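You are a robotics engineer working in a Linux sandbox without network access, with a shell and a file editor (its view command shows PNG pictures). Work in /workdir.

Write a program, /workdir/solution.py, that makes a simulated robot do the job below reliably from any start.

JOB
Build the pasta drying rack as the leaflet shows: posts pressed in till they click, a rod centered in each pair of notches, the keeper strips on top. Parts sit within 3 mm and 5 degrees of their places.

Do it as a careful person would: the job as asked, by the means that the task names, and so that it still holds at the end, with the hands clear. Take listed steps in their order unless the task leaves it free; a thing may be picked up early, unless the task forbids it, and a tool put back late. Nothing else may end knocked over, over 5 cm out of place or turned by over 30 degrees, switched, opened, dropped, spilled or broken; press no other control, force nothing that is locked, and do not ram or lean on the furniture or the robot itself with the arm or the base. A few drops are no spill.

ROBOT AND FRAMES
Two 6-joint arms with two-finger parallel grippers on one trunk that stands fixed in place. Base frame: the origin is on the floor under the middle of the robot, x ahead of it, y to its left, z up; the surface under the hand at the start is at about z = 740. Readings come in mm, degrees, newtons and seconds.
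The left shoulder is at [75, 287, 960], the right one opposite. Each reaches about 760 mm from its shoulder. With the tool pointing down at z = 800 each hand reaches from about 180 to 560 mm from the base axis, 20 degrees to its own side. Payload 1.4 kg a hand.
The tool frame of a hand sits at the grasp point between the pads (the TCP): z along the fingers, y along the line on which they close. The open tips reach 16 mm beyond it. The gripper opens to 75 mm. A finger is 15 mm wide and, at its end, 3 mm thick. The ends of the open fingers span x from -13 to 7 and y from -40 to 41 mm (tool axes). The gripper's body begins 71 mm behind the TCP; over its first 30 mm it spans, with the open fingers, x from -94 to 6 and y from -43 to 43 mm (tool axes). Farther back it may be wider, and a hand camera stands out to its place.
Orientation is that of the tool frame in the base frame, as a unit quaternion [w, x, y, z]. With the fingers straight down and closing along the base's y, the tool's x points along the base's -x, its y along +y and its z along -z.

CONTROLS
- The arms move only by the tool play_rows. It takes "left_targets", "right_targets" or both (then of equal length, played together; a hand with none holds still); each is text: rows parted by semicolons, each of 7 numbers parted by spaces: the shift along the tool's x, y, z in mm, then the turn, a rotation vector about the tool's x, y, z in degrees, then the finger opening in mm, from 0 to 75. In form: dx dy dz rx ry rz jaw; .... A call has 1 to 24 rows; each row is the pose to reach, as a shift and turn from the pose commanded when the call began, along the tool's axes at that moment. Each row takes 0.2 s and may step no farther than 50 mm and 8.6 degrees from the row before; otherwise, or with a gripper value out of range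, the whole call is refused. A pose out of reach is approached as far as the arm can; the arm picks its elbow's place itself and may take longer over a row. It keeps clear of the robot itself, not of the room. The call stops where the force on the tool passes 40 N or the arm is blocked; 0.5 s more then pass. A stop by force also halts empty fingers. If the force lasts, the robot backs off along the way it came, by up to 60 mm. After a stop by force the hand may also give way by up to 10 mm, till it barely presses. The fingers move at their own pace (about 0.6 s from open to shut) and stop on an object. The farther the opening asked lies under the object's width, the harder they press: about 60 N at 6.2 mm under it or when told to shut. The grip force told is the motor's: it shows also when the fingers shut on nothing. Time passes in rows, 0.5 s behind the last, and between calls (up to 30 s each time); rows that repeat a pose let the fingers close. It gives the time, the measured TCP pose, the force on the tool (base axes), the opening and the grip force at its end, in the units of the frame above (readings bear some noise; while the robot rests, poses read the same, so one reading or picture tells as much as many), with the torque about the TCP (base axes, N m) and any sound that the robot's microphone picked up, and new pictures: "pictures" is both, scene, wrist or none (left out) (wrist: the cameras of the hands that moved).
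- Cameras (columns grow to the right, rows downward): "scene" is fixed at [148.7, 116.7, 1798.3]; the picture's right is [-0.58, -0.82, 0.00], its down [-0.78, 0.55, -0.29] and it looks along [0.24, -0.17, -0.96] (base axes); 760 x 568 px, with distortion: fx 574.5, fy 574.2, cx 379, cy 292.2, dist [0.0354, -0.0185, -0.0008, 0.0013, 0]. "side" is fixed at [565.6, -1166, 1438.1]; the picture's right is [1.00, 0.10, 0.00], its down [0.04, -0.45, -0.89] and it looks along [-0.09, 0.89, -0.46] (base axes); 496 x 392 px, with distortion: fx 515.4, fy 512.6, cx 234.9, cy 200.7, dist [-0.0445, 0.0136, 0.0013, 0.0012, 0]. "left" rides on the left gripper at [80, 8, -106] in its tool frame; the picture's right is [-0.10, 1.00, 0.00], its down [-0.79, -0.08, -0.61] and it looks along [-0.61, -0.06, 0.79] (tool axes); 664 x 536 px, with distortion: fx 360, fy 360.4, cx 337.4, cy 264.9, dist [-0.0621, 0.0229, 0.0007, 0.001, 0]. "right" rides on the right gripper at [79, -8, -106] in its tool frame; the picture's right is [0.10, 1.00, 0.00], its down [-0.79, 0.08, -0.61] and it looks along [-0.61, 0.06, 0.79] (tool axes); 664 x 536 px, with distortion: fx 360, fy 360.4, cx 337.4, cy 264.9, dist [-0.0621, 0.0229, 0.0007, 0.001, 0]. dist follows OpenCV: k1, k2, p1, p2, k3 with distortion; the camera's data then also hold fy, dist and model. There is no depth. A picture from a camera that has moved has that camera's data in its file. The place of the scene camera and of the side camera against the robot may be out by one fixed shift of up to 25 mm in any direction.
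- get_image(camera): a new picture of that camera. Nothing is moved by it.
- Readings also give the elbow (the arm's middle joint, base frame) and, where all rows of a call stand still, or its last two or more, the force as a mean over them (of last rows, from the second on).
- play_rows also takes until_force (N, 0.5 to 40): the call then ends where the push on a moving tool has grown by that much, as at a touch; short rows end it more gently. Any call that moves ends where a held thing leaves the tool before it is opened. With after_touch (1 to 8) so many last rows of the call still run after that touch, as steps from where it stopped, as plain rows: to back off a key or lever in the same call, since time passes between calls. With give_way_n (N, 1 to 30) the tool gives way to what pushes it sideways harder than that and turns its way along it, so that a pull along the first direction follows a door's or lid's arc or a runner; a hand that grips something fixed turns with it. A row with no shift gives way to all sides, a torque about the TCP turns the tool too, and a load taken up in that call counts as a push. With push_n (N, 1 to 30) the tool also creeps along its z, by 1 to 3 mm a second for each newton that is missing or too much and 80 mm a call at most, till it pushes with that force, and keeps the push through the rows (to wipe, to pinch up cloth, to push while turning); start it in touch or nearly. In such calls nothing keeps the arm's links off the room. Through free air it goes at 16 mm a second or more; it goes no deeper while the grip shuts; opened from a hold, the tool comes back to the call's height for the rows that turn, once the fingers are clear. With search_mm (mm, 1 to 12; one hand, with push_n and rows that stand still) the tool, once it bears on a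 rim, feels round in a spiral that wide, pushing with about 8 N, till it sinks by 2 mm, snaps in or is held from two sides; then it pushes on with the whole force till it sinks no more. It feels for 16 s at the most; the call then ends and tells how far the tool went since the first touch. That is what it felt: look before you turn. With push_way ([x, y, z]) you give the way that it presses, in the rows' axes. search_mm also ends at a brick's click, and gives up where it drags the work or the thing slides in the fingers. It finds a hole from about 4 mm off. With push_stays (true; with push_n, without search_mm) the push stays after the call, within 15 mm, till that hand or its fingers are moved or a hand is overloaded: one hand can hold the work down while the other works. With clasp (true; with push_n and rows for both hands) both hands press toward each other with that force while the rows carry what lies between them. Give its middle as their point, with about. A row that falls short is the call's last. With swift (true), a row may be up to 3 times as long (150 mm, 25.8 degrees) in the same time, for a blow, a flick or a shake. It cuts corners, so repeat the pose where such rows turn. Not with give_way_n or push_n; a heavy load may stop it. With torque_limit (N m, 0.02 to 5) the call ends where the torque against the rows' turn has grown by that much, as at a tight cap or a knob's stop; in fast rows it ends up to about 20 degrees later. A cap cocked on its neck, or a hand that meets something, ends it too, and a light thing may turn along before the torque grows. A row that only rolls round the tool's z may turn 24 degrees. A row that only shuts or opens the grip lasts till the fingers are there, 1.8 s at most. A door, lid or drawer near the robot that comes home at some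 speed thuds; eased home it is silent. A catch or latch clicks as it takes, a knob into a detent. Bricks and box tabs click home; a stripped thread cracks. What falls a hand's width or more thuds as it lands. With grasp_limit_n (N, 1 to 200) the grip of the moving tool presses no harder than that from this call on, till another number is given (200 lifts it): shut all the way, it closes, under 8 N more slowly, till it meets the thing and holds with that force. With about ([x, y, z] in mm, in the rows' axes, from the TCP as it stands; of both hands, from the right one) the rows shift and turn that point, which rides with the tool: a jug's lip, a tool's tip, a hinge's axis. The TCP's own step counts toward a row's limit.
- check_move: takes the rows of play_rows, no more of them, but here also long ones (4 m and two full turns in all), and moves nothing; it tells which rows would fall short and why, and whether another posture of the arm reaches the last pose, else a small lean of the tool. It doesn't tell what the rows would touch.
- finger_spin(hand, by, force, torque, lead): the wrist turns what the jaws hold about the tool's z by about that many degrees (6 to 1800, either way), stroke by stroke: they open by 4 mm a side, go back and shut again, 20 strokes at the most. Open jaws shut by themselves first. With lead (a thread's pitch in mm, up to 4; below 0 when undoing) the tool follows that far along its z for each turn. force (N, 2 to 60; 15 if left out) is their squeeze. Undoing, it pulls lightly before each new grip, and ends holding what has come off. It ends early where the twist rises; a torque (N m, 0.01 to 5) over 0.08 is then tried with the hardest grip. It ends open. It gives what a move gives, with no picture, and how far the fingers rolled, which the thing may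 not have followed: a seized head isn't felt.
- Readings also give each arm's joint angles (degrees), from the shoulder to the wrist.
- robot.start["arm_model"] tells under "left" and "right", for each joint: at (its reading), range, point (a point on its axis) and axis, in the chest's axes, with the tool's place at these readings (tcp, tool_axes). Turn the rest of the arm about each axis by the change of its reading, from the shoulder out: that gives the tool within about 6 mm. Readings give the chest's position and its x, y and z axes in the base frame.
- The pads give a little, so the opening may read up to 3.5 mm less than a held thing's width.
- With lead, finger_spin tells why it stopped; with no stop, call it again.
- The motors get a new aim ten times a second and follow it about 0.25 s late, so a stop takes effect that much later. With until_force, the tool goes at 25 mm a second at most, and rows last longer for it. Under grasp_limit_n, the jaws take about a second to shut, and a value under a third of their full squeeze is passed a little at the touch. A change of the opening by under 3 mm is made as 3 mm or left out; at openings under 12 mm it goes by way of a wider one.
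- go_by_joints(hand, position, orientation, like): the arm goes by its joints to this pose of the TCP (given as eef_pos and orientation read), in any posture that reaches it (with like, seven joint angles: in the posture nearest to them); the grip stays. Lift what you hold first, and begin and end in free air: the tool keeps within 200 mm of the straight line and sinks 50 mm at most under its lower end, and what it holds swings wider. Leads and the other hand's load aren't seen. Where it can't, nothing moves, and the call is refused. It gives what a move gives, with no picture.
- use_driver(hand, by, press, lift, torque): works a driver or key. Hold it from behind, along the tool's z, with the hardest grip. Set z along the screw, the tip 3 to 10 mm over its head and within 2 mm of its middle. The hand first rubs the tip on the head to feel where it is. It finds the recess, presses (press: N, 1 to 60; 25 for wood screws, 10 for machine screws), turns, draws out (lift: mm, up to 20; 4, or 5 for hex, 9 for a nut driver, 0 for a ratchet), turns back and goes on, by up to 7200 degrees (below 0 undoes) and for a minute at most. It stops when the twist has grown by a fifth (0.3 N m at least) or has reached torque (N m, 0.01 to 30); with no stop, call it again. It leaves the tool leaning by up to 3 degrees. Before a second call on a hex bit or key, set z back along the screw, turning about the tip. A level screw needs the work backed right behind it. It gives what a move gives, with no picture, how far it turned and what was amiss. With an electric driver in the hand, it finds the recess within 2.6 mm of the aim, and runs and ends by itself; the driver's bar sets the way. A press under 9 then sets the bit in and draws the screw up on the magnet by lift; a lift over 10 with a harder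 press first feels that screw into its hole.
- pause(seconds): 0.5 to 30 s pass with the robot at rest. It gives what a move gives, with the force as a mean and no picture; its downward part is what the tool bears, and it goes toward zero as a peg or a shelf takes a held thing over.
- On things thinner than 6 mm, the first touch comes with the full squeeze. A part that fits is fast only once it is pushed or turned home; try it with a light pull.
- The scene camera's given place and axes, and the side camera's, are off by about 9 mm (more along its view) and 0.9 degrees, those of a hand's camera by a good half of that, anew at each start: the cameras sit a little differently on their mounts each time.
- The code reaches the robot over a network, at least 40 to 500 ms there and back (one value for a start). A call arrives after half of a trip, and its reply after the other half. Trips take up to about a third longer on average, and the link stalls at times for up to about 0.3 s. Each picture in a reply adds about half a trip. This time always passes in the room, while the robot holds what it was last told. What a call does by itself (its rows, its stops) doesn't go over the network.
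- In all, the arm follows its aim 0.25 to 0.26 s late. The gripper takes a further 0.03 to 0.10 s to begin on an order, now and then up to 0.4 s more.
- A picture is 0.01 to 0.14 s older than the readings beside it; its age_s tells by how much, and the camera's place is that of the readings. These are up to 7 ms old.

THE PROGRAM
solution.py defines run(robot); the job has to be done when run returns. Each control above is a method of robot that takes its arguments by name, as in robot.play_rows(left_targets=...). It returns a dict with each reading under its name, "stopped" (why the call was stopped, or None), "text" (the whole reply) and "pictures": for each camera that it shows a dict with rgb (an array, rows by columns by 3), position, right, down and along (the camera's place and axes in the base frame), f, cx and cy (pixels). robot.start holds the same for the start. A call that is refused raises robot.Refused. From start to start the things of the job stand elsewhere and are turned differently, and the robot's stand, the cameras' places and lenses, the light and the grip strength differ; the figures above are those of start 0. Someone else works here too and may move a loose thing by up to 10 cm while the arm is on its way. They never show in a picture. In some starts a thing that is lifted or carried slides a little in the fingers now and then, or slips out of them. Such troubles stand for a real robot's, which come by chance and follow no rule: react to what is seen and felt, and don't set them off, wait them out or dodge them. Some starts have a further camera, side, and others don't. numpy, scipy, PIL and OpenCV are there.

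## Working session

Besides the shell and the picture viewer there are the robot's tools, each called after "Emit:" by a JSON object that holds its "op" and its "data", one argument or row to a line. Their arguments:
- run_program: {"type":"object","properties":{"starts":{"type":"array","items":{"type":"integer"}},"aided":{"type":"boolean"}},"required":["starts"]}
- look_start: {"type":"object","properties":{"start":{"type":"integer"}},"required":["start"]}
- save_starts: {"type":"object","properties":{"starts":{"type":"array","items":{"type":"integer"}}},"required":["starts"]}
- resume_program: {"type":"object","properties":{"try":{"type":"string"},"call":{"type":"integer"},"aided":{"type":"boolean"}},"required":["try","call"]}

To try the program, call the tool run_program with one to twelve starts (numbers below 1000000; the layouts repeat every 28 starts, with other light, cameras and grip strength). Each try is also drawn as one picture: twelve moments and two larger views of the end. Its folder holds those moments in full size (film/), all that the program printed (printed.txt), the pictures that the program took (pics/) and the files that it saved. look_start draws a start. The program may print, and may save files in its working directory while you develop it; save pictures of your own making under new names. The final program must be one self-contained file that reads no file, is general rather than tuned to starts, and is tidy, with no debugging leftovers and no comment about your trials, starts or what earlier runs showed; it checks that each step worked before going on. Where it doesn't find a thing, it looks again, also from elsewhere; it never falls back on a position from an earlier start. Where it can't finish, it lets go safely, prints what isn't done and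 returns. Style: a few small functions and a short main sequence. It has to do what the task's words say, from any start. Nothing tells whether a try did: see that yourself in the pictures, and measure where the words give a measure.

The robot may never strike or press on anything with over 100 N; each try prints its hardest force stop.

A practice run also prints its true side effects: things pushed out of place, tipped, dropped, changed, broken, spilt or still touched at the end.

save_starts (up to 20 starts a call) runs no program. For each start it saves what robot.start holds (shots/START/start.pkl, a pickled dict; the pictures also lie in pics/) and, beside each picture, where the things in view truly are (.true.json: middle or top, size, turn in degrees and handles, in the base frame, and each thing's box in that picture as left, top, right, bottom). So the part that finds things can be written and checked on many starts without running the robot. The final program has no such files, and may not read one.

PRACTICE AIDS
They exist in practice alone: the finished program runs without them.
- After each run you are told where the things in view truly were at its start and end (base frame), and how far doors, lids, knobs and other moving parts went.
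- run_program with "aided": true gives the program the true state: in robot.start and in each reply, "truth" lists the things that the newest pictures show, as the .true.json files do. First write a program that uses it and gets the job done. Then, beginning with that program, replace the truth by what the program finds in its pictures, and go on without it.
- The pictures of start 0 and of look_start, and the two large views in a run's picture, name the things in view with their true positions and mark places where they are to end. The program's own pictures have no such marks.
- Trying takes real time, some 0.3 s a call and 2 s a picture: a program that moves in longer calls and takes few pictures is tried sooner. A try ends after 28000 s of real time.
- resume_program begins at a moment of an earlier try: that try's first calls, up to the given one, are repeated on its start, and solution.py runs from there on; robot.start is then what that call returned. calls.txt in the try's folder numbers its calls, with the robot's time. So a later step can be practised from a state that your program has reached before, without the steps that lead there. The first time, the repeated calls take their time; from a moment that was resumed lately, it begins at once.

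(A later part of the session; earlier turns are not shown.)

```bash
cd /workdir; cat src/h_skills.py src/i_building.py src/z_main.py
```

```text
# ---------------------------------------------------------------- picking and placing

# For each kind of part, in its own axes: how far above its seat it begins to go in, the points that do, the points to
# watch meanwhile, and how it may lie in its seat.
Fit = namedtuple('Fit', 'entry ends sights looseness')
HOLES = [(-SPAN, 0, 0), (SPAN, 0, 0)]
FITS = {'post': Fit(TENON, [(-TENON, 0, 0)], [(2, 0, 0), (30, 0, 0), (90, 0, 0)], (1.5, .2, .2, 0, 1, 1)),
        'rail': Fit(PIN, HOLES, [(-SPAN, 0, 40), (SPAN, 0, 40), (0, 0, 40)], (.5, .5, .5, .5, .1, .1)),
        'rod': Fit(12, [(-GAUGE, 0, 0), (GAUGE, 0, 0)], [(-110, 0, 8), (110, 0, 8)], (2, .4, .4, 0, .2, .2)),
        'strip': Fit(PIN - 22, HOLES, [(-SPAN, 0, 22), (SPAN, 0, 22), (0, 0, 22)], (.5, .5, .5, .5, .1, .1))}
HOVER = 25                                  # a part is brought to this far above its entry


def tool_for(arm, goal):
    """The pose of the tool that brings what it holds to the goal."""
    return goal @ inv(arm.held.local)


def misfit(part, T):
    """How far the part's ends are from where they would be in this pose: to the side, and in height."""
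    ends = FITS[part.kind].ends
    miss = min((apply(part.pose(), ends) - apply(T, ends[::way]) for way in (1, -1)), key=norm)
    return norm(miss[:, :2], axis=1).max(), miss[:, 2].max()


def sits(world, part, seat):
    T = world.base.pose() @ seat
    aside, height = misfit(part, T)
    upright = part.kind == 'rod' or part.pose()[2, :3] @ T[2, :3] > .997
    print('  sits', part.kind, round(aside, 2), round(height, 2), upright)  # DEV
    covered = any(strip.seat is not None for strip in world.of_kind('strip'))
    play = 4.5 if part.kind != 'rod' else 3 if covered else 2.2     # all but the rods are located by their holes
    proud = 5 if part.kind == 'post' and not part.clicked else 2.2
    return part.known and upright and aside < play and abs(height) < proud


def grasp(world, plan):
    arm, part = plan.arm, plan.part

    def tool(back):
        return part.pose() @ plan.spin @ plan.hold @ shifted(0, 0, -back)

    if arm.held:
        raise Trouble(f'the {arm.name} hand is not free')
    width, arm.opening = jaws_for(part.kind, plan.hold)
    part.setbacks += 1
    world.travel(arm, arm.posture(tool(BACK_OFF[part.kind])))
    if not confirm(world, part, (arm.name, 'scene'), [5, 5, 5, 2, 2, 2]):
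        part.lose()
        raise Trouble(f'a {part.kind} is not where it was')
    for back in (28, 18, 0):
        world.aim(arm, tool(back))
    if norm(offset(tool(0), arm.pose())[:3]) > 2:
        world.aim(arm, tool(0))
    print('  grasp miss', offset(tool(0), arm.pose()))  # DEV
    if norm(offset(tool(0), arm.pose())[1:3]) < 5:
        world.jaws(arm, 0)
    print('  shut', offset(tool(0), arm.pose()), arm.width)  # DEV
    if not -4.5 < arm.width - width < 2:
        let_go(world, arm, part)
        part.blur([3, 3, 3, 2, 2, 2])
        raise Trouble(f'missed a {part.kind}')
    part.setbacks -= 1


def pick(world, plan):
    arm, part = plan.arm, plan.part
    grasp(world, plan)
    meant = arm.pose() @ inv(plan.hold)
    miss, across = offset(meant, part.pose() @ plan.spin), np.abs(plan.hold[:3, 1])
    part.put(meant @ pose(miss[:3] * (1 - across), miss[3:] * across), np.r_[1 - .7 * across, 0, 0, 0], arm)
    part.blur(np.r_[0, 0, 0, .3 + .2 * across], inv(part.local)[:3, 3])
    arm.held, part.seat, part.fallen = part, None, False
    world.glide(arm, raised(arm.pose(), LIFT), 70)
    inspect(world, arm, .2, (arm.name, 'scene'))


def let_go(world, arm, part):
    arm.held = None
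    arm.start_afresh()
    world.jaws(arm, jaws_for(part.kind, inv(part.pose()) @ arm.pose())[1])
    world.glide(arm, arm.pose() @ shifted(0, 0, -BACK_OFF[part.kind]), 70)


def inspect(world, arm, share, cameras=None):
    """See how the part lies in the hand, allowing for that share of a slide."""
    part = arm.held
    grip = inv(part.local)[:3, 3]
    if part.kind == 'post' and arm.width < 15 and grip[0] < BARREL:     # it has slid till the fingers hold its pin
        part.local, share = part.local @ shifted(grip[0] - BARREL - PIN / 2, 0, 0), 2
        grip = inv(part.local)[:3, 3]
    across = np.abs(part.local[1, :3]) > .7
    slide = np.r_[np.where(across, .3, (6, 4, 4)), np.where(across, 3, .3)]
    part.blur(np.maximum(share * slide, [slide[0] / 3, 0, 0, 0, 0, 0]), grip)
    shown = confirm(world, part, cameras or (world.other(arm).name, arm.name, 'scene'), slide, grip)
    print('  in hand', inv(part.local)[:3, 3], inv(part.local)[:3, 2], arm.width)  # DEV
    if not world.base.known:
        raise Trouble('the base has moved')
    return shown


def insert(world, arm, goal):
    """Lower the part into its seat; the goal is given in the base's axes."""
    part, entry = arm.held, FITS[arm.held.kind].entry

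    def place(height=0):
        return shifted(*aside, height) @ world.base.pose() @ goal

    def lower(height, speed):
        world.glide(arm, shifted(0, 0, height - (part.pose() - place())[2, 3]) @ arm.pose(), speed)
        print('  down', height, np.round(misfit(part, place()), 2), arm.force)  # DEV
        return misfit(part, place())[1] < max(height, 0) + 5.5

    aside = np.zeros(2)
    world.travel(arm, arm.posture(tool_for(arm, place(entry + HOVER))))
    for attempt in range(10):
        if attempt % 3 == 2:
            watch(world, world.other(arm), apply(place(), FITS[part.kind].sights), anew=40)
        world.base.blur(NUDGE * (3 if attempt else .5))
        inspect(world, arm, .5 if attempt else .15)
        aside = RANDOM.normal(0, .2 * attempt, 2) * (part.kind != 'rod')
        for height in (15, *(9, 4) * 4):
            world.aim(arm, tool_for(arm, place(entry + height)), apply(part.local, FITS[part.kind].ends))
            off = misfit(part, place())[0]
            if height == 4 and off < 1.3 or height == 9 and off > 6:
                break
        print('  over', np.round(misfit(part, place()), 2), offset(place(), part.pose())[3:])  # DEV
        if off < 3 and lower(entry - 9, 25) and lower(-1.5, 35) and inspect(world, arm, .1):
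            if max(misfit(part, world.base.pose() @ goal)) < {'post': 5, 'rod': 1.6}.get(part.kind, 4):
                return
        lower(entry + 18, 60)
    raise Trouble(f'a {part.kind} does not go in')


def install(world, plan, seat):
    """Carry the part to its seat, with the other hand looking on, and see that it sits."""
    arm, part, eye = plan.arm, plan.part, world.other(plan.arm)
    goal = inv(world.base.pose()) @ plan.goal
    watch(world, eye, apply(world.base.pose() @ seat, FITS[part.kind].sights), plan.postures)
    if not arm.held:
        pick(world, plan)
    insert(world, arm, goal)
    along = offset(world.base.pose() @ goal, part.pose())[0] * (part.kind in ROUND)
    part.put(world.base.pose() @ goal @ shifted(along, 0, 0), FITS[part.kind].looseness, world.base)
    let_go(world, arm, part)
    if not confirm(world, part, (eye.name, arm.name, 'scene'), [5, 5, 5, 0, 3, 3]):
        part.lose()
    if not sits(world, part, seat):
        raise Trouble(f'a {part.kind} does not sit right')
    part.seat = seat


def press(world, post):
    """Take the post from above and press it in, harder and harder, till it clicks."""
    if post.clicked:
        return
    plans = [plan_grip(world, arm, post, (178, 170), post.pose(), True) for arm in world.arms.values()]
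    if not any(plans):
        raise Trouble('no way to press a post')
    plan = min(filter(None, plans), key=lambda plan: plan.cost)
    arm, eye = plan.arm, world.other(plan.arm)
    watch(world, eye, apply(post.pose(), FITS['post'].sights), plan.postures)
    grasp(world, plan)
    clicks, posture = world.clicks, arm.joints
    print('press', arm.name, round(plan.cost, 1), utmost(posture), plan.hold[:3, 2])  # DEV
    try:
        for force in np.linspace(0, min(38, 1.2 * utmost(posture)), 7)[1:]:
            world.follow({arm: [posture] * 3}, [force - 3, force, force])
            print('  press', force, arm.force, world.clicks, (arm.pose() - arm.shoulder.local @ link_poses(posture)[6])[:3, 3])  # DEV
            if world.clicks > clicks:
                break
        world.follow({arm: [posture] * 3}, [force / 2, 0, 0])
    finally:
        post.clicked = world.clicks > sum(other.clicked for other in world.of_kind('post'))
        post.put(post.pose() @ shifted(offset(post.local, post.seat)[0] * post.clicked, 0, 0), (.5, .2, .2, 0, .5, .5), world.base)
        world.base.blur(NUDGE)
        let_go(world, arm, post)
    confirm(world, post, (eye.name, arm.name, 'scene'), [3, 1, 1, 0, 1, 1])
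    print('  pressed', offset(world.base.pose() @ post.seat, post.pose()))  # DEV
    if not post.clicked:
        raise Trouble('a post does not click')


def lay_down(world, plan):
    arm, part, tipped = plan.arm, plan.part, plan.part.roll()
    if world.clearance(arm, plan.postures, [], cargo=False).min() < 25:
        world.travel(world.other(arm), world.other(arm).rest)
    if not arm.held:
        pick(world, plan)
    world.travel(arm, arm.posture(tool_for(arm, shifted(0, 0, 30) @ plan.goal)))
    inspect(world, arm, .2, (arm.name, 'scene'))
    world.aim(arm, tool_for(arm, shifted(0, 0, 12) @ plan.goal))
    world.glide(arm, tool_for(arm, shifted(0, 0, -2) @ plan.goal), 30)
    miss = offset(plan.goal, part.pose())
    part.put(plan.goal @ pose(miss[:3] * [1, 1, 0], miss[3:] * Z), [1.5, 1.5, .5, .3, .2, .5])
    let_go(world, arm, part)
    if tipped or not confirm(world, part, (arm.name, 'scene'), [5, 5, 2, 1, 1, 3]):
        part.lose()
        raise Trouble(f'a {part.kind} has moved on being put down')


# ---------------------------------------------------------------- making room and building

TIPPING = 56        # turned by this much, a square bar falls onto its next face


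def loose(world, *kinds):
    return [part for part in world.parts if part.kind in kinds and part.known and part.seat is None]


def empty_seats(world, kind):
    return [seat for seat in SEATS[kind] if not any(part.seat is seat for part in world.parts)]


def resting_places(world, part, reserved=()):
    """Poses where a part may lie for a while: on the free table, or for a rail across the rods.

    A rail on the wrong face is set on an edge, so that it tips over toward the right one.
    """
    balls, solids = part.shape.balls(), world.solids([part, 'table']) + BODY + list(reserved)
    n = 3000
    places = np.tile(np.eye(4), (n, 1, 1))
    places[:, :3, :3] = Rotation.from_euler('z', RANDOM.uniform(0, 360, (n, 1)), degrees=True).as_matrix()
    places[:, :2, 3] = RANDOM.uniform(world.table[0], (600, world.table[1, 1]), (n, 2))
    places[:, 2, 3] = TABLE + part.shape.solids[:, 5].max()
    middles = apply(places, balls[:, :3])
    on_table = ((middles[..., :2] > world.table[0] + 25) & (middles[..., :2] < world.table[1] - 25)).all((1, 2))
    places = list(places[on_table][gaps(middles[on_table], solids).min(1) > 38][:40])
    if part.roll():
        return [shifted(0, 0, 6.5) @ T @ turned(part.roll() - np.sign(part.roll()) * TIPPING, 0, 0) for T in places]
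    rods, T = cradle(world)
    if part.kind == 'rail' and len(rods) == 9:
        across = [T @ pose((x, 0, 17), 90 * Z) for x in (-70, -35, 0, 35, 70)]
        others = world.solids([part, 'table', *rods, ('batten', -75), ('batten', 75)])
        places = [T for T in across if gaps(apply(T, balls[:, :3]), others).min() > 35] + places
    return places


def onward_cost(world, part, place, goals):
    """What it would take to bring the part from this place to one of the goals."""
    double = copy.copy(part)
    double.local, double.parent, part.known = place, None, False
    plan = best_plan(world, [double], goals, FITS[part.kind].entry + HOVER)
    part.known = True
    return plan.cost if plan else np.inf


def set_aside(world, part, onward, reserved=(), limit=np.inf):
    """Move a part to a place from which it can be taken on to one of the onward poses, at a cost within the limit."""
    sockets = empty_seats(world, 'post') if part.kind == 'post' else []
    flat = [] if sockets and part.parent in (world.holder, world.base) else resting_places(world, part, reserved)
    options = []
    for k, place in enumerate([world.base.pose() @ seat for seat in sockets] + flat):
        cost = onward_cost(world, part, place, onward) if len(onward) and not part.roll() else 0
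        plan = cost < limit and best_plan(world, [part], alike(part.kind, place), TENON + HOVER if sockets else 30)
        if plan:
            options.append((plan.cost + cost, k, plan))
        if len(options) == 8:
            break
    if options:
        _, k, plan = min(options)
        print('aside', part.kind, plan.arm.name, round(plan.cost, 1), plan.goal[:3, 3], round(min(options)[0] - plan.cost, 1), plan.hold[:3, 3], plan.hold[:3, 2])  # DEV
        install(world, plan, sockets[k]) if k < len(sockets) else lay_down(world, plan)
        part.seat = None
    return bool(options)


def fill(world, kind, seat):
    """Put a part into this seat; where no one grasp does that well, by way of a stop in between."""
    put_down(world, but=kind)
    T = world.base.pose() @ seat
    goals, parts = alike(kind, T), loose(world, kind)
    first = [part for part in parts if any(arm.held is part for arm in world.arms.values())]
    first = first or [part for part in parts
                      if part.fallen or part.parent is world.base or norm(part.pose()[:3, 3] - T[:3, 3]) < 60]
    parts = first[:1] or sorted(parts, key=lambda part: part.pose()[0, 3])[:4]
    plan = best_plan(world, parts, goals, FITS[kind].entry + HOVER)
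    cost = plan.cost if plan else np.inf
    if cost > 14 and any(set_aside(world, part, goals, limit=cost - 8) for part in parts):
        plan = best_plan(world, loose(world, kind), goals, FITS[kind].entry + HOVER)
    if plan is None:
        raise Trouble(f'no way to bring a {kind} to its place')
    print('fill', kind, seat[:2, 3], plan.arm.name, round(plan.cost, 1), plan.hold[:3, 3], plan.hold[:3, 2], 't', world.robot.clock)  # DEV
    install(world, plan, seat)


def berth(world):
    """The place for the base that the hands reach well and that it can slide to, and the bars in the way."""
    now, bars_ = world.base.pose(), loose(world, 'rail', 'strip')
    corners = np.array([(180, 85, 15), (-180, 85, 15), (-180, -85, 15), (180, -85, 15)])
    outline = np.concatenate([np.linspace(a, b, 20) for a, b in zip(corners, np.roll(corners, 1, 0))])
    goals = np.array([now] + [shifted(x - now[0, 3], y, 0) @ now @ turned(0, 0, turn) for x, y, turn in
                              itertools.product(range(350, int(now[0, 3]), 15), range(-60, 61, 10), range(-15, 16, 5))])
    swept = np.array([apply(between(now, goal, 8), outline) for goal in goals])
    fixed = world.solids([world.base, *world.of_kind('post'), *bars_, 'table', 'leaflet']) + BODY
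    room = {bar: gaps(swept, [solid for solid in world.solids() if np.allclose(solid[0], bar.pose())]).min(2) for bar in bars_}
    costs = (np.maximum(0, apply(goals, [(0, -GAUGE, 0)])[:, 0, 0] - 425) / 5 + np.abs(goals[:, 0, 0]) * 8
             + np.abs(goals[:, 1, 3] - now[1, 3]) / 40 + 2 * (np.arange(len(goals)) > 0)
             + np.maximum(0, world.table[0, 0] + 10 - swept[:, -1, :, 0].min(1))
             + 40 * np.exp(-gaps(swept, fixed).min((1, 2)) / 4))
    for bar, gap in room.items():
        if bar.kind == 'strip':
            costs += 8 * (gap.min(1) < 8) + 4 * np.exp(-gap[:, -1] / 25)
    k = costs.argmin()
    print('berth', now[:2, 3], goals[k, :2, 3], turn_of(now)[2], turn_of(goals[k])[2], costs[k], costs[0], world.table.ravel())  # DEV
    return (goals[k], [bar for bar in bars_ if room[bar][k].min() < (8 if bar.kind == 'strip' else 50)]) if k else (None, [])


def pull(world, goal):
    """Slide the base to the goal, with a hand low on each of its two posts."""
    posts = sorted((post for post in world.of_kind('post') if post.seat is not None), key=lambda post: -post.pose()[1, 3])
    plans = [plan_grip(world, arm, post, (50, 70, 90, 110), goal @ post.local) for arm, post in zip(world.arms.values(), posts)]
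    if not all(plans):
        raise Trouble('no way to take hold of the base')
    print('pull', [(round(p.cost, 1), p.hold[:3, 3].round(), p.hold[:3, 2].round(2)) for p in plans])  # DEV
    rest(world)
    gripping, before = [], world.base.pose()
    try:
        for plan in plans:
            grasp(world, plan)
            gripping.append(plan)
        grips = {arm: inv(before) @ arm.pose() for arm in world.arms.values()}
        steps = int(norm(offset(before, goal)[:3]) / 20) + 2
        for way in np.r_[between(before, goal, 3 * steps), [goal] * 3].reshape(-1, 3, 4, 4):
            world.follow({arm: arm.posture(way @ grip) for arm, grip in grips.items()}, 2)
            for arm, grip in grips.items():
                arm.bias += .6 * (arm.posture(way[-1] @ grip) - arm.joints)
            world.base.put(way[-1], 8 * NUDGE + [0, 0, .2, .1, .1, 0])
            print('  pulling', [(arm.pose() - way[-1] @ grip)[:3, 3] for arm, grip in grips.items()])  # DEV
    finally:
        for plan in gripping:
            plan.arm.start_afresh()
        world.follow({arm: [arm.joints] * 2 for arm in world.arms.values()})
        for plan in gripping:
            let_go(world, plan.arm, plan.part)
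    for part, cameras in ((world.base, ('scene', 'left', 'right')), *zip(posts, (['left'], ['right']))):
        if not confirm(world, part, cameras, 10 * NUDGE if part is world.base else [3, 0, 0, 0, 1, 1]):
            part.lose()
    print('pulled', offset(goal, world.base.pose()))  # DEV


def bring_base_near(world):
    """The top of the rack is within reach only if the base stands near."""
    put_down(world)
    review(world)
    goal, in_the_way = berth(world)
    if goal is not None:
        reserved = [(T, (-180, -85, 0), (180, 85, 30), False) for T in between(world.base.pose(), goal, 3)]
        for bar in sorted(in_the_way, key=lambda bar: bar.kind):
            if not set_aside(world, bar, alike(bar.kind, goal @ SEATS[bar.kind]), reserved):
                raise Trouble(f'no place to set a {bar.kind} aside')
        pull(world, goal)


def recover(world):
    """After a step that failed: find out what the hands hold and where everything is."""
    for arm in world.arms.values():
        if arm.held and arm.width < EMPTY:
            arm.held.lose()
            arm.held.fallen, arm.held = True, None
    if world.known() != world.parts:
        review(world)
    for part in world.parts:
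        if part.seat is not None and not sits(world, part, part.seat):
            part.seat = None


def persist(world, step, *arguments, tries=8):
    """Try a step till it works; tells whether it did."""
    for attempt in range(tries):
        try:
            if attempt or world.known() != world.parts:
                recover(world)
            step(world, *arguments)
            return True
        except (Trouble, LinAlgError, world.robot.Refused) as trouble:
            print(f'{step.__name__}: {trouble}')
    return False


def audit(world, kind):
    """Look from both hands whether the parts of this kind still sit in their places, and closely where that is in doubt."""
    seated = [part for part in world.of_kind(kind) if part.seat is not None]
    for part in seated:
        part.blur(np.divide(FITS[kind].looseness, 2))
    for arm in world.arms.values():
        watch(world, arm, apply(world.base.pose(), [(x * arm.side, y, RAIL_LEVEL) for x in (0, SPAN) for y in (-110, 110)]))
        parts = world.known()
        for part, (due, seen) in zip(parts, world.view(arm.name).fit(parts)[0]):
            if part in seated and seen < .5 * due - 10:
                print('  audit', part.kind, round(due), round(seen))  # DEV
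                part.lose()
    for part in [part for part in seated if part.known and not sits(world, part, part.seat)]:
        part.blur(FITS[kind].looseness)
        for arm in world.arms.values():
            watch(world, arm, apply(part.pose(), FITS[kind].sights), anew=30)
            confirm(world, part, [arm.name], FITS[kind].looseness)
    recover(world)


def complete(world, kind):
    """Fill all seats of a kind and see that they are; tells whether that worked."""
    for _ in range(4):
        filled = [persist(world, fill, kind, seat) for seat in empty_seats(world, kind)]
        if not all(filled) or not all(persist(world, press, post) for post in world.of_kind('post')):
            return False
        persist(world, audit, kind)
        if not empty_seats(world, kind):
            return True
    return False


def put_down(world, but=None):
    """Free the hands, except of a part of that kind."""
    for arm in world.arms.values():
        if arm.held and arm.held.kind != but and not set_aside(world, arm.held, []):
            raise Trouble(f'no place to put a {arm.held.kind} down')


def withdraw(world):
    """Move the hands clear; what they still hold is first lowered onto whatever lies under it."""
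    for arm, part in [(arm, arm.held) for arm in world.arms.values() if arm.held]:
        balls, drops = part.shape.balls(), np.arange(0, 800, 2)
        room = gaps(apply(part.pose(), balls[:, :3]) - drops[:, None, None] * Z, world.solids([part])) - balls[:, 3]
        try:
            world.glide(arm, shifted(0, 0, -drops[(room.min(1) < 0).argmax()]) @ arm.pose(), 40)
        finally:
            part.put(part.pose(), 5)
            let_go(world, arm, part)
    rest(world)


def build(world):
    """The leaflet's steps in their order, as far as they work."""
    for seat in SEATS['post'][:2]:
        if not persist(world, fill, 'post', seat):
            return
    for post in world.of_kind('post'):
        if post.seat is not None:
            persist(world, press, post, tries=1)
    persist(world, bring_base_near)
    all(complete(world, kind) for kind in SEATS)


def run(robot):
    world = World(robot)
    try:
        survey(world)
        build(world)
    except (Trouble, LinAlgError, robot.Refused) as trouble:
        print(trouble)
    persist(world, put_down, tries=3)
    persist(world, withdraw)
    undone = [f'{len(empty_seats(world, kind))} {kind}s to place' for kind in SEATS if empty_seats(world, kind)]
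    undone += ['posts to press in'] * (not all(post.clicked for post in world.of_kind('post')))
    print('Not done: ' + ', '.join(undone) if undone else 'The rack is built.')
```

```bash
cd /workdir; cat src/f_motion.py src/g_grasps.py
```

```text
# ---------------------------------------------------------------- the robot in its surroundings

STIFFNESS = np.array([80, 80, 80, 10, 10, 10]) * 1000 * np.pi / 180     # N mm per degree
WEIGHT = {'post': .5, 'rail': .8, 'rod': .15, 'strip': .55}
EMPTY = 5                                                               # jaws shut further than this hold nothing
STRIDE = np.array([1.6, 1.6, 1.4, 1, .8, .6])                           # how much a joint's turn counts in a way's length
BODY = [(np.eye(4), (-200, -425, 797), (153, 425, 840), False), (np.eye(4), (-80, -40, 840), (20, 40, 1800), False),
        *[(pose((60, y, 0), (0, -90, 0)), (840, -48, -48), (990, 48, 48), True) for y in (-300, 300)]]


def gaps(points, solids):
    """Distance of each point from the nearest solid."""
    gap = np.full(points.shape[:-1], np.inf)
    for T, low, high, round_ in solids:
        d = np.abs((points - T[:3, 3]) @ T[:3, :3] - np.add(low, high) / 2)
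        if round_:
            d[..., 1], d[..., 2] = np.hypot(d[..., 1], d[..., 2]), 0
        gap = np.minimum(gap, (np.maximum(d - np.subtract(high, low) / 2, 0) ** 2).sum(-1))
    return np.sqrt(gap)


class World:
    """The robot, what is known of the things around it, and the plain moves."""

    def __init__(self, robot):
        self.robot, self.estimate, self.clicks = robot, Estimate(), 0
        self.arms = {name: Arm(self.estimate, name, robot.start) for name in ('left', 'right')}
        self.cameras = {name: arm.camera for name, arm in self.arms.items()}
        self.cameras['scene'] = Frame(self.estimate, camera_pose(robot.start['pictures']['scene']), [15, 15, 15, .7, .7, .7])
        self.casts = {name: [] for name in self.cameras}
        shapes = [base_shape(), holder_shape(), *[post_shape()] * 4, *[rail_shape(), strip_shape()] * 2, *[rod_shape()] * 9]
        self.parts = [Part(self.estimate, shape) for shape in shapes]
        self.base, self.holder = self.parts[:2]
        self.overviews = []     # pictures from above with everything in its place: the first, and the last few
        self.table = None       # its front right and back left corners
        self.fixtures = {'table': (np.eye(4), (-500, -1500, 0), (1500, 1500, TABLE)),
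                         'plate': (np.eye(4), *PLATE.solids[0, :6].reshape(2, 3))}
        for arm in self.arms.values():
            self.anchor(arm)

    def other(self, arm):
        return self.arms['right' if arm.name == 'left' else 'left']

    def of_kind(self, kind):
        return [part for part in self.parts if part.kind == kind]

    def known(self):
        return [part for part in self.parts if part.known]

    def view(self, name):
        return View(self, name, self.robot.get_image(camera=name)['pictures'][name])

    def solids(self, skip=()):
        """Pose, low and high corner and roundness of all that may be hit."""
        solids = [(*box, False) for name, box in self.fixtures.items() if name not in skip]
        for part in self.parts:
            if part.known and part not in skip:
                own = part.shape.solids
                own = own if part.kind == 'post' else [np.r_[own[:, :3].min(0), own[:, 3:].max(0)]]
                solids += [(part.pose(), solid[:3], solid[3:6], solid[6]) for solid in own]
        return solids

    def clearance(self, arm, postures, solids=None, opening=None, cargo=True, partner=None, spare=0):
        """How far the arm, and what it holds, stays from everything in these postures.

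        partner gives balls to keep clear of in place of the other arm as it stands.
        """
        postures = np.atleast_2d(postures)
        middles, radii = arm.bulk(postures, opening, cargo)
        as_read, sizes = arm.balls(postures - arm.errors[:6], opening, arm.root)
        clear = np.minimum(gaps(middles, self.solids([arm.held]) if solids is None else solids) - spare, gaps(middles, BODY))
        clear = np.minimum((clear - radii)[:, 1:].min(1), (gaps(as_read, BODY) - sizes)[:, 1:].min(1) - 14)
        wrist_ahead = link_poses(postures * [0, 1, 1, 1, 1, 1])[4, :, 0, 3]
        clear = np.minimum(clear, wrist_ahead - 50)
        others = self.other(arm).all_balls() if partner is None else partner
        hand, limb = slice(FIRST_OF_HAND + 2, None), slice(FIRST_OF_WRIST)
        for k, balls in enumerate(middles):
            own = cdist(balls[hand], balls[limb]) - radii[hand, None] - radii[limb]
            other = cdist(balls, others[:, :3]) - radii[:, None] - others[:, 3]
            clear[k] = min(clear[k], own.min() - 10, other.min(initial=np.inf) - 25)
        return clear

    def route(self, arm, goal, spare, tries):
        """Postures by which the arm gets to the goal without touching anything, or None."""
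        ends, solids = np.array([arm.joints, goal]), self.solids([arm.held])
        at_ends = self.clearance(arm, ends, solids, spare=spare) - 2

        def free(a, b):
            way = np.linspace(a, b, int(norm((b - a) * STRIDE) / 3) + 2)
            need = np.minimum(18, (at_ends + (.6 + spare / 25) * cdist(way * STRIDE, ends * STRIDE)).min(1))
            return all((self.clearance(arm, way[k::4], solids, spare=spare) >= need[k::4]).all() for k in range(min(4, len(way))))

        def nearest(tree, posture):
            return min(tree, key=lambda way: norm((way[-1] - posture) * STRIDE))

        def shortened(way):
            last = next(k for k in range(len(way) - 1, 0, -1) if k == 1 or free(way[0], way[k]))
            return [way[0]] + (way[last:] if last == len(way) - 1 else shortened(way[last:]))

        if free(*ends):
            return list(ends)
        trees = [[end] for end in ends[:, None].tolist()]
        for k in range(tries):
            lure = ends[0] + RANDOM.uniform() * (goal - ends[0]) + RANDOM.normal(0, RANDOM.uniform(10, 60), 6)
            lure = ends[k % 2] - [0, 40, 0, -10, 0, 0] if k < 4 else lure       # first try going over the top
            way = nearest(trees[k % 2], lure)
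            step = way[-1] + unit((lure - way[-1]) * STRIDE) / STRIDE * RANDOM.uniform(8, 35)
            step = np.clip(step, JOINT_LOW + 4, JOINT_HIGH - 4)
            if free(np.array(way[-1]), step):
                trees[k % 2].append(way + [step])
                back = nearest(trees[1 - k % 2], step)
                if free(step, np.array(back[-1])):
                    way = list(np.array(way + [step] + back[::-1]))
                    return shortened(way[::-1] if k % 2 else way)

    def paced(self, arm, a, b):
        """Postures from a to b, a row each. The wrist trails, so the less room there is, the slower."""
        shares = np.linspace(0, 1, int(norm((b - a) * STRIDE) / 3) + 2)
        way = a + np.outer(shares, b - a)
        middles, radii = arm.bulk(way[1:])
        speed = np.clip((gaps(middles, self.solids([arm.held])) - radii).min(1) / 80, .25, .9)
        rows = np.r_[0, np.cumsum(row_counts(link_poses(way)[6]) / speed + 1e-6)]
        return a + np.outer(np.interp(eased(rows[-1]), rows / rows[-1], shares), b - a)

    def take(self, reply):
        self.clicks += reply['text'].count('snap')
        for arm in self.arms.values():
            arm.read(reply)

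    def anchor(self, arm):
        """Tell the arm to be where it is, so that the pose it is commanded to is known."""
        T = arm.root @ link_poses(arm.q)[6]
        reply = self.robot.go_by_joints(hand=arm.name, position=T[:3, 3].tolist(),
                                        orientation=np.roll(Rotation.from_matrix(T[:3, :3]).as_quat(), 1).tolist())
        arm.command = T
        self.take(reply)

    def send(self, commands, **options):
        """Play commanded poses, the same number for each arm."""
        while len(next(iter(commands.values()))):
            rows = {arm.name + '_targets': ';'.join(' '.join(f'{v:.3f}' for v in (*offset(arm.command, T), arm.opening))
                                                    for T in poses[:24]) for arm, poses in commands.items()}
            reply = self.robot.play_rows(**rows, **options)
            for arm, poses in commands.items():
                arm.command = poses[:24][-1]
            self.take(reply)
            if reply['stopped'] or 'out of reach' in reply['text']:
                for arm in commands:
                    self.anchor(arm)
                raise Trouble(f'a move ended early: {reply["stopped"] or "out of reach"}')
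            if any(arm.held and arm.width < EMPTY for arm in commands):
                raise Trouble('a part has slipped out')
            commands = {arm: poses[24:] for arm, poses in commands.items()}

    def follow(self, ways, forces=0, **options):
        """Lead arms through true postures, a row each, bearing down with these forces.

        The commands lead by what friction and load take.
        """
        commands = {}
        for arm, postures in ways.items():
            last, way, poses = arm.joints, np.zeros(6), [arm.command]
            for joints, force in zip(postures, np.broadcast_to(forces, len(postures))):
                moves = np.abs(joints - last) > .06
                way, last = np.where(moves, np.sign(joints - last), way), np.where(moves, joints, last)
                q = arm.order(joints, way) + arm.yielding(joints, force)
                if arm.held:
                    q -= arm.yielding(joints, WEIGHT[arm.held.kind], arm.held.local[:3, 3])
                poses.append(arm.root @ link_poses(np.clip(q, JOINT_LOW, JOINT_HIGH))[6])
            commands[arm] = poses
        steps = np.max([row_counts(poses) for poses in commands.values()], 0)
        self.send({arm: [T for A, B, step in zip(poses, poses[1:], steps) for T in between(A, B, int(step) + 1)]
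                   for arm, poses in commands.items()}, **options)

    def travel(self, arm, goal, may_ask=True):
        """Go to a posture through free air; the other arm may be asked to make way."""
        if not leeway(goal) > 0:
            raise Trouble(f'out of the {arm.name} arm\'s reach')
        self.unhook(arm)
        way = self.route(arm, goal, 22, 150) or self.route(arm, goal, 0, 1200)
        if way is None and may_ask:
            self.travel(self.other(arm), self.other(arm).rest, False)
            way = self.route(arm, goal, 0, 1200) or self.route(arm, goal, -9, 2400)
        if way is None:
            raise Trouble(f'no free way for the {arm.name} arm')
        arm.start_afresh()
        self.follow({arm: np.vstack([self.paced(arm, a, b) for a, b in zip(way, way[1:])] + [goal])})

    def unhook(self, arm):
        """Lift what the arm holds till it is clear of whatever it rests in."""
        for _ in range(4 if arm.held else 0):
            balls = arm.held.shape.balls()
            if (gaps(apply(arm.held.pose(), balls[:, :3]), self.solids([arm.held])) - balls[:, 3]).min() < 12:
                self.glide(arm, shifted(0, 0, 18) @ arm.pose())

    def glide(self, arm, goal, speed=60):
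        """Go straight toward a pose of the tool, as far as the arm reaches."""
        A, d = arm.pose(), offset(arm.pose(), goal)
        shares = eased(5 * max(norm(d[:3]), 4 * norm(d[3:])) / speed)
        postures = np.r_[[arm.joints], arm.posture(np.array([A @ pose(d[:3] * f, d[3:] * f) for f in shares]))]
        postures = postures[np.minimum.accumulate(leeway(postures)) > min(0, leeway(arm.joints)) - 2]
        self.follow({arm: np.r_[postures[1:], postures[-1:]]})

    def aim(self, arm, goal, points=((0, 0, 16),)):
        """Glide through free air, and learn from what is missed.

        Each joint that moves adds its own scatter, so those that steer sideways rest if these points of the tool allow it.
        """
        before, target = arm.joints, arm.posture(goal)
        plain = arm.shoulder.local @ link_poses(np.where([1, 0, 0, 0, 1, 1], before, target))[6]
        if norm(apply(plain, points) - apply(goal, points), axis=1).max() < .8 and norm(offset(plain, goal)[3:]) < .8:
            goal, target = plain, arm.posture(plain)
        self.glide(arm, goal)
        way = np.nan_to_num(target - before)
        arm.learn(target, np.sign(way) * (np.abs(way) > .1))

    def jaws(self, arm, opening, **options):
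        arm.opening = opening
        self.send({arm: [arm.command]}, **options)


def row_counts(poses):
    """How many rows each step from pose to pose takes at the least."""
    return np.array([np.max(norm(offset(A, B).reshape(2, 3), axis=1) / [49, 8.4]) for A, B in zip(poses, poses[1:])])


def eased(rows):
    """Shares of a way that takes so many rows at full speed, begun and ended gently."""
    steps = np.r_[.4, np.ones(int(rows)), .5, .2] if rows > 1 else np.r_[.7, .3]
    return np.cumsum(steps) / steps.sum()


# ---------------------------------------------------------------- choosing grasps

JAWS = {'post': (22, 40), 'rail': (22, 36), 'tooth': (19, 28), 'rolled': (22, 31), 'rod': (12, 23), 'strip': (22, 36)}
STATIONS = {'post': (175, 155, 125, 95), 'rail': range(-80, 81, 32), 'rod': range(-36, 37, 12), 'strip': range(-75, 76, 25)}
BACK_OFF = {'post': 75, 'rail': 45, 'rod': 45, 'strip': 45}  # the hand comes and goes this far along its fingers
LIFT = 45
NO_BALLS = np.zeros((0, 4))
ROUND = 'post', 'rod'


def jaws_for(kind, hold):
    """The width of what this hold closes on, and how wide the jaws open for it."""
    return JAWS[kind if kind != 'rail' else 'tooth' if abs(hold[0, 1]) > .7 else 'rolled' if hold[2, 2] > -.2 else 'rail']


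def spins(kind):
    """Turns about a part's long axis that the jaws can make up for."""
    return np.array([turned(angle, 0, 0) for angle in (range(0, 360, 10) if kind in ROUND else range(-21, 22, 7))])


def alike(kind, poses):
    """All the poses in which a part fills these places."""
    turns = spins(kind) if kind in ROUND else np.eye(4)[None]
    turns = turns if kind == 'post' else np.r_[turns, turned(0, 0, 180) @ turns]
    return (np.reshape(poses, (-1, 1, 4, 4)) @ turns).reshape(-1, 4, 4)


def holds(part, stations):
    """Poses of the tool in a part's axes, and what speaks against each. A rail on the wrong face is taken by the very tips."""
    T, body, roll = part.pose(), part.shape.balls(), part.roll()
    standing, tools, costs = T[2, 0] > .7, [], []
    for station, tilt, flip in itertools.product(stations, range(-85, 51, 5), (0, 180)):
        if standing:
            depth, cost = 0, abs(stations[0] - station) / 40 + ((90 + tilt) / 35) ** 2
        else:
            sin, cos = np.abs(np.sin(np.radians(tilt))), np.cos(np.radians(tilt))
            in_cradle = part.kind == 'rod' and T[2, 3] > TABLE + 12 and abs(T[2, 3] - TABLE - DECK - 6) > 4
            depth = 7 if in_cradle else 16 + (8 * sin + (11 if roll else 2.8) - part.shape.solids[:, 5].max()) / cos
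            cost = ((station - np.mean(stations)) / 45) ** 2 + (tilt / 35) ** 2 + 20 * bool(roll)
        tool = turned(-roll, 0, 0) @ pose(station * X, (0, 180 - tilt, 0)) @ pose(-depth * Z, flip * Z)
        room = cdist(apply(tool, HAND_BALLS[:, :3]), body[:, :3]) - HAND_BALLS[:, 3:] - body[:, 3]
        if room.min() > 3 and depth < 20 + 4 * bool(roll):
            tools.append(tool)
            costs.append(cost)
    teeth = stations if part.kind == 'rail' and not roll else ()
    for station, tilt, flip in itertools.product(teeth, range(-20, 21, 10), (-90, 90)):
        tools.append(pose((station, 0, 1.5 + abs(tilt) / 9), (180 + tilt, 0, 0)) @ pose(-16 * Z, flip * Z))
        costs.append(12 + (station / 45) ** 2 + (tilt / 20) ** 2)
    return np.array(tools), np.array(costs) + RANDOM.uniform(1, 2, len(costs)) * part.setbacks


def raised(poses, rise):
    """Poses lifted by so much, and out from under the robot's plate if they are near it."""
    poses = poses.copy()
    poses[..., :3, 3] += rise * Z + np.clip(220 - poses[..., :1, 3], 0, .6 * rise) * X
    return poses


def stages(arm, tools, back, rise):
    """Postures at these poses of the tool, backed off from them by half and in full, and raised."""
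    return arm.posture(np.array([tools, tools @ shifted(0, 0, -back / 2), tools @ shifted(0, 0, -back), raised(tools, rise)]))


def strain(postures):
    """Grows toward the joints' limits, and is infinite at them."""
    room = np.nan_to_num(np.minimum(postures - JOINT_LOW, JOINT_HIGH - postures), nan=0)
    return np.where(room.min(-1) > 6, 10 * np.exp(-np.maximum(room, 0) / 9).sum(-1), np.inf)


def leaning(kind, poses):
    """What speaks against a grasp that comes at a lying part from the side."""
    return (8 if kind in ROUND else 100) * np.maximum(0, 1 - poses[:, 2, 2] - np.abs(poses[:, 2, 0]))


Plan = namedtuple('Plan', 'cost arm part hold spin goal postures')


def plan_move(world, arm, part, goals, hover, tools, tool_costs, turns):
    """The best way for this arm to bring the part to one of the goals, or None."""
    back = BACK_OFF[part.kind]
    postures = [stages(arm, part.pose() @ turns @ tools[:, None], back, LIFT), stages(arm, goals @ tools[:, None], back, hover)]
    costs = [strain(postures[0]).max(0) + leaning(part.kind, part.pose() @ turns if part.kind in ROUND else turns),
             strain(postures[1]).max(0) + leaning(part.kind, goals)]
    if arm.held is part:
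        postures[0][:], costs[0][:] = arm.joints, 0
    checked, solids = set(), world.solids([part])
    for _ in range(1500):
        total = tool_costs + costs[0].min(1) + costs[1].min(1)
        h = total.argmin()
        if np.isinf(total[h]):
            break
        choice = [(end, h, costs[end][h].argmin()) for end in (0, 1)]
        for end, _, k in [c for c in choice[arm.held is part:] if c not in checked]:
            checked.add((end, h, k))
            room = world.clearance(arm, postures[end][:, h, k], solids, jaws_for(part.kind, tools[h])[1], False, NO_BALLS)
            if (room < [1.5, 3, 6, 6]).any():
                costs[end][h, k] = np.inf
                break
        else:
            return Plan(total[h], arm, part, tools[h], turns[choice[0][2]], goals[choice[1][2]],
                        np.concatenate([postures[end][:, h, k] for end, _, k in choice]))


def plan_grip(world, arm, post, stations, goal, pressing=False):
    """The best way for this arm to take hold of a post that stands in the base, and go with it to the goal."""
    tools, costs = holds(post, stations)
    tools, costs = (spins('post')[:, None] @ tools).reshape(-1, 4, 4), np.tile(costs, len(spins('post')))
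    if pressing:
        costs = costs + np.nan_to_num(400 / utmost(arm.posture(post.pose() @ tools)))
    return plan_move(world, arm, post, goal[None], 0, tools, costs, np.eye(4)[None])


def utmost(postures):
    """The hardest push downward before a joint trails its command so far that the arm counts as blocked."""
    return 8.6 / np.abs(Arm.yielding(postures, 1)).max(-1)


def best_plan(world, parts, goals, hover):
    """The best way to bring one of the parts to one of the goals, or None."""
    plans = []
    for part, arm in itertools.product(parts, world.arms.values()):
        if arm.held is part:
            plans.append(plan_move(world, arm, part, goals, hover, inv(part.local)[None], np.zeros(1), np.eye(4)[None]))
        elif world.other(arm).held is not part:
            plans.append(plan_move(world, arm, part, goals, hover, *holds(part, STATIONS[part.kind]), spins(part.kind)))
    return min(filter(None, plans), key=lambda plan: plan.cost, default=None)
```

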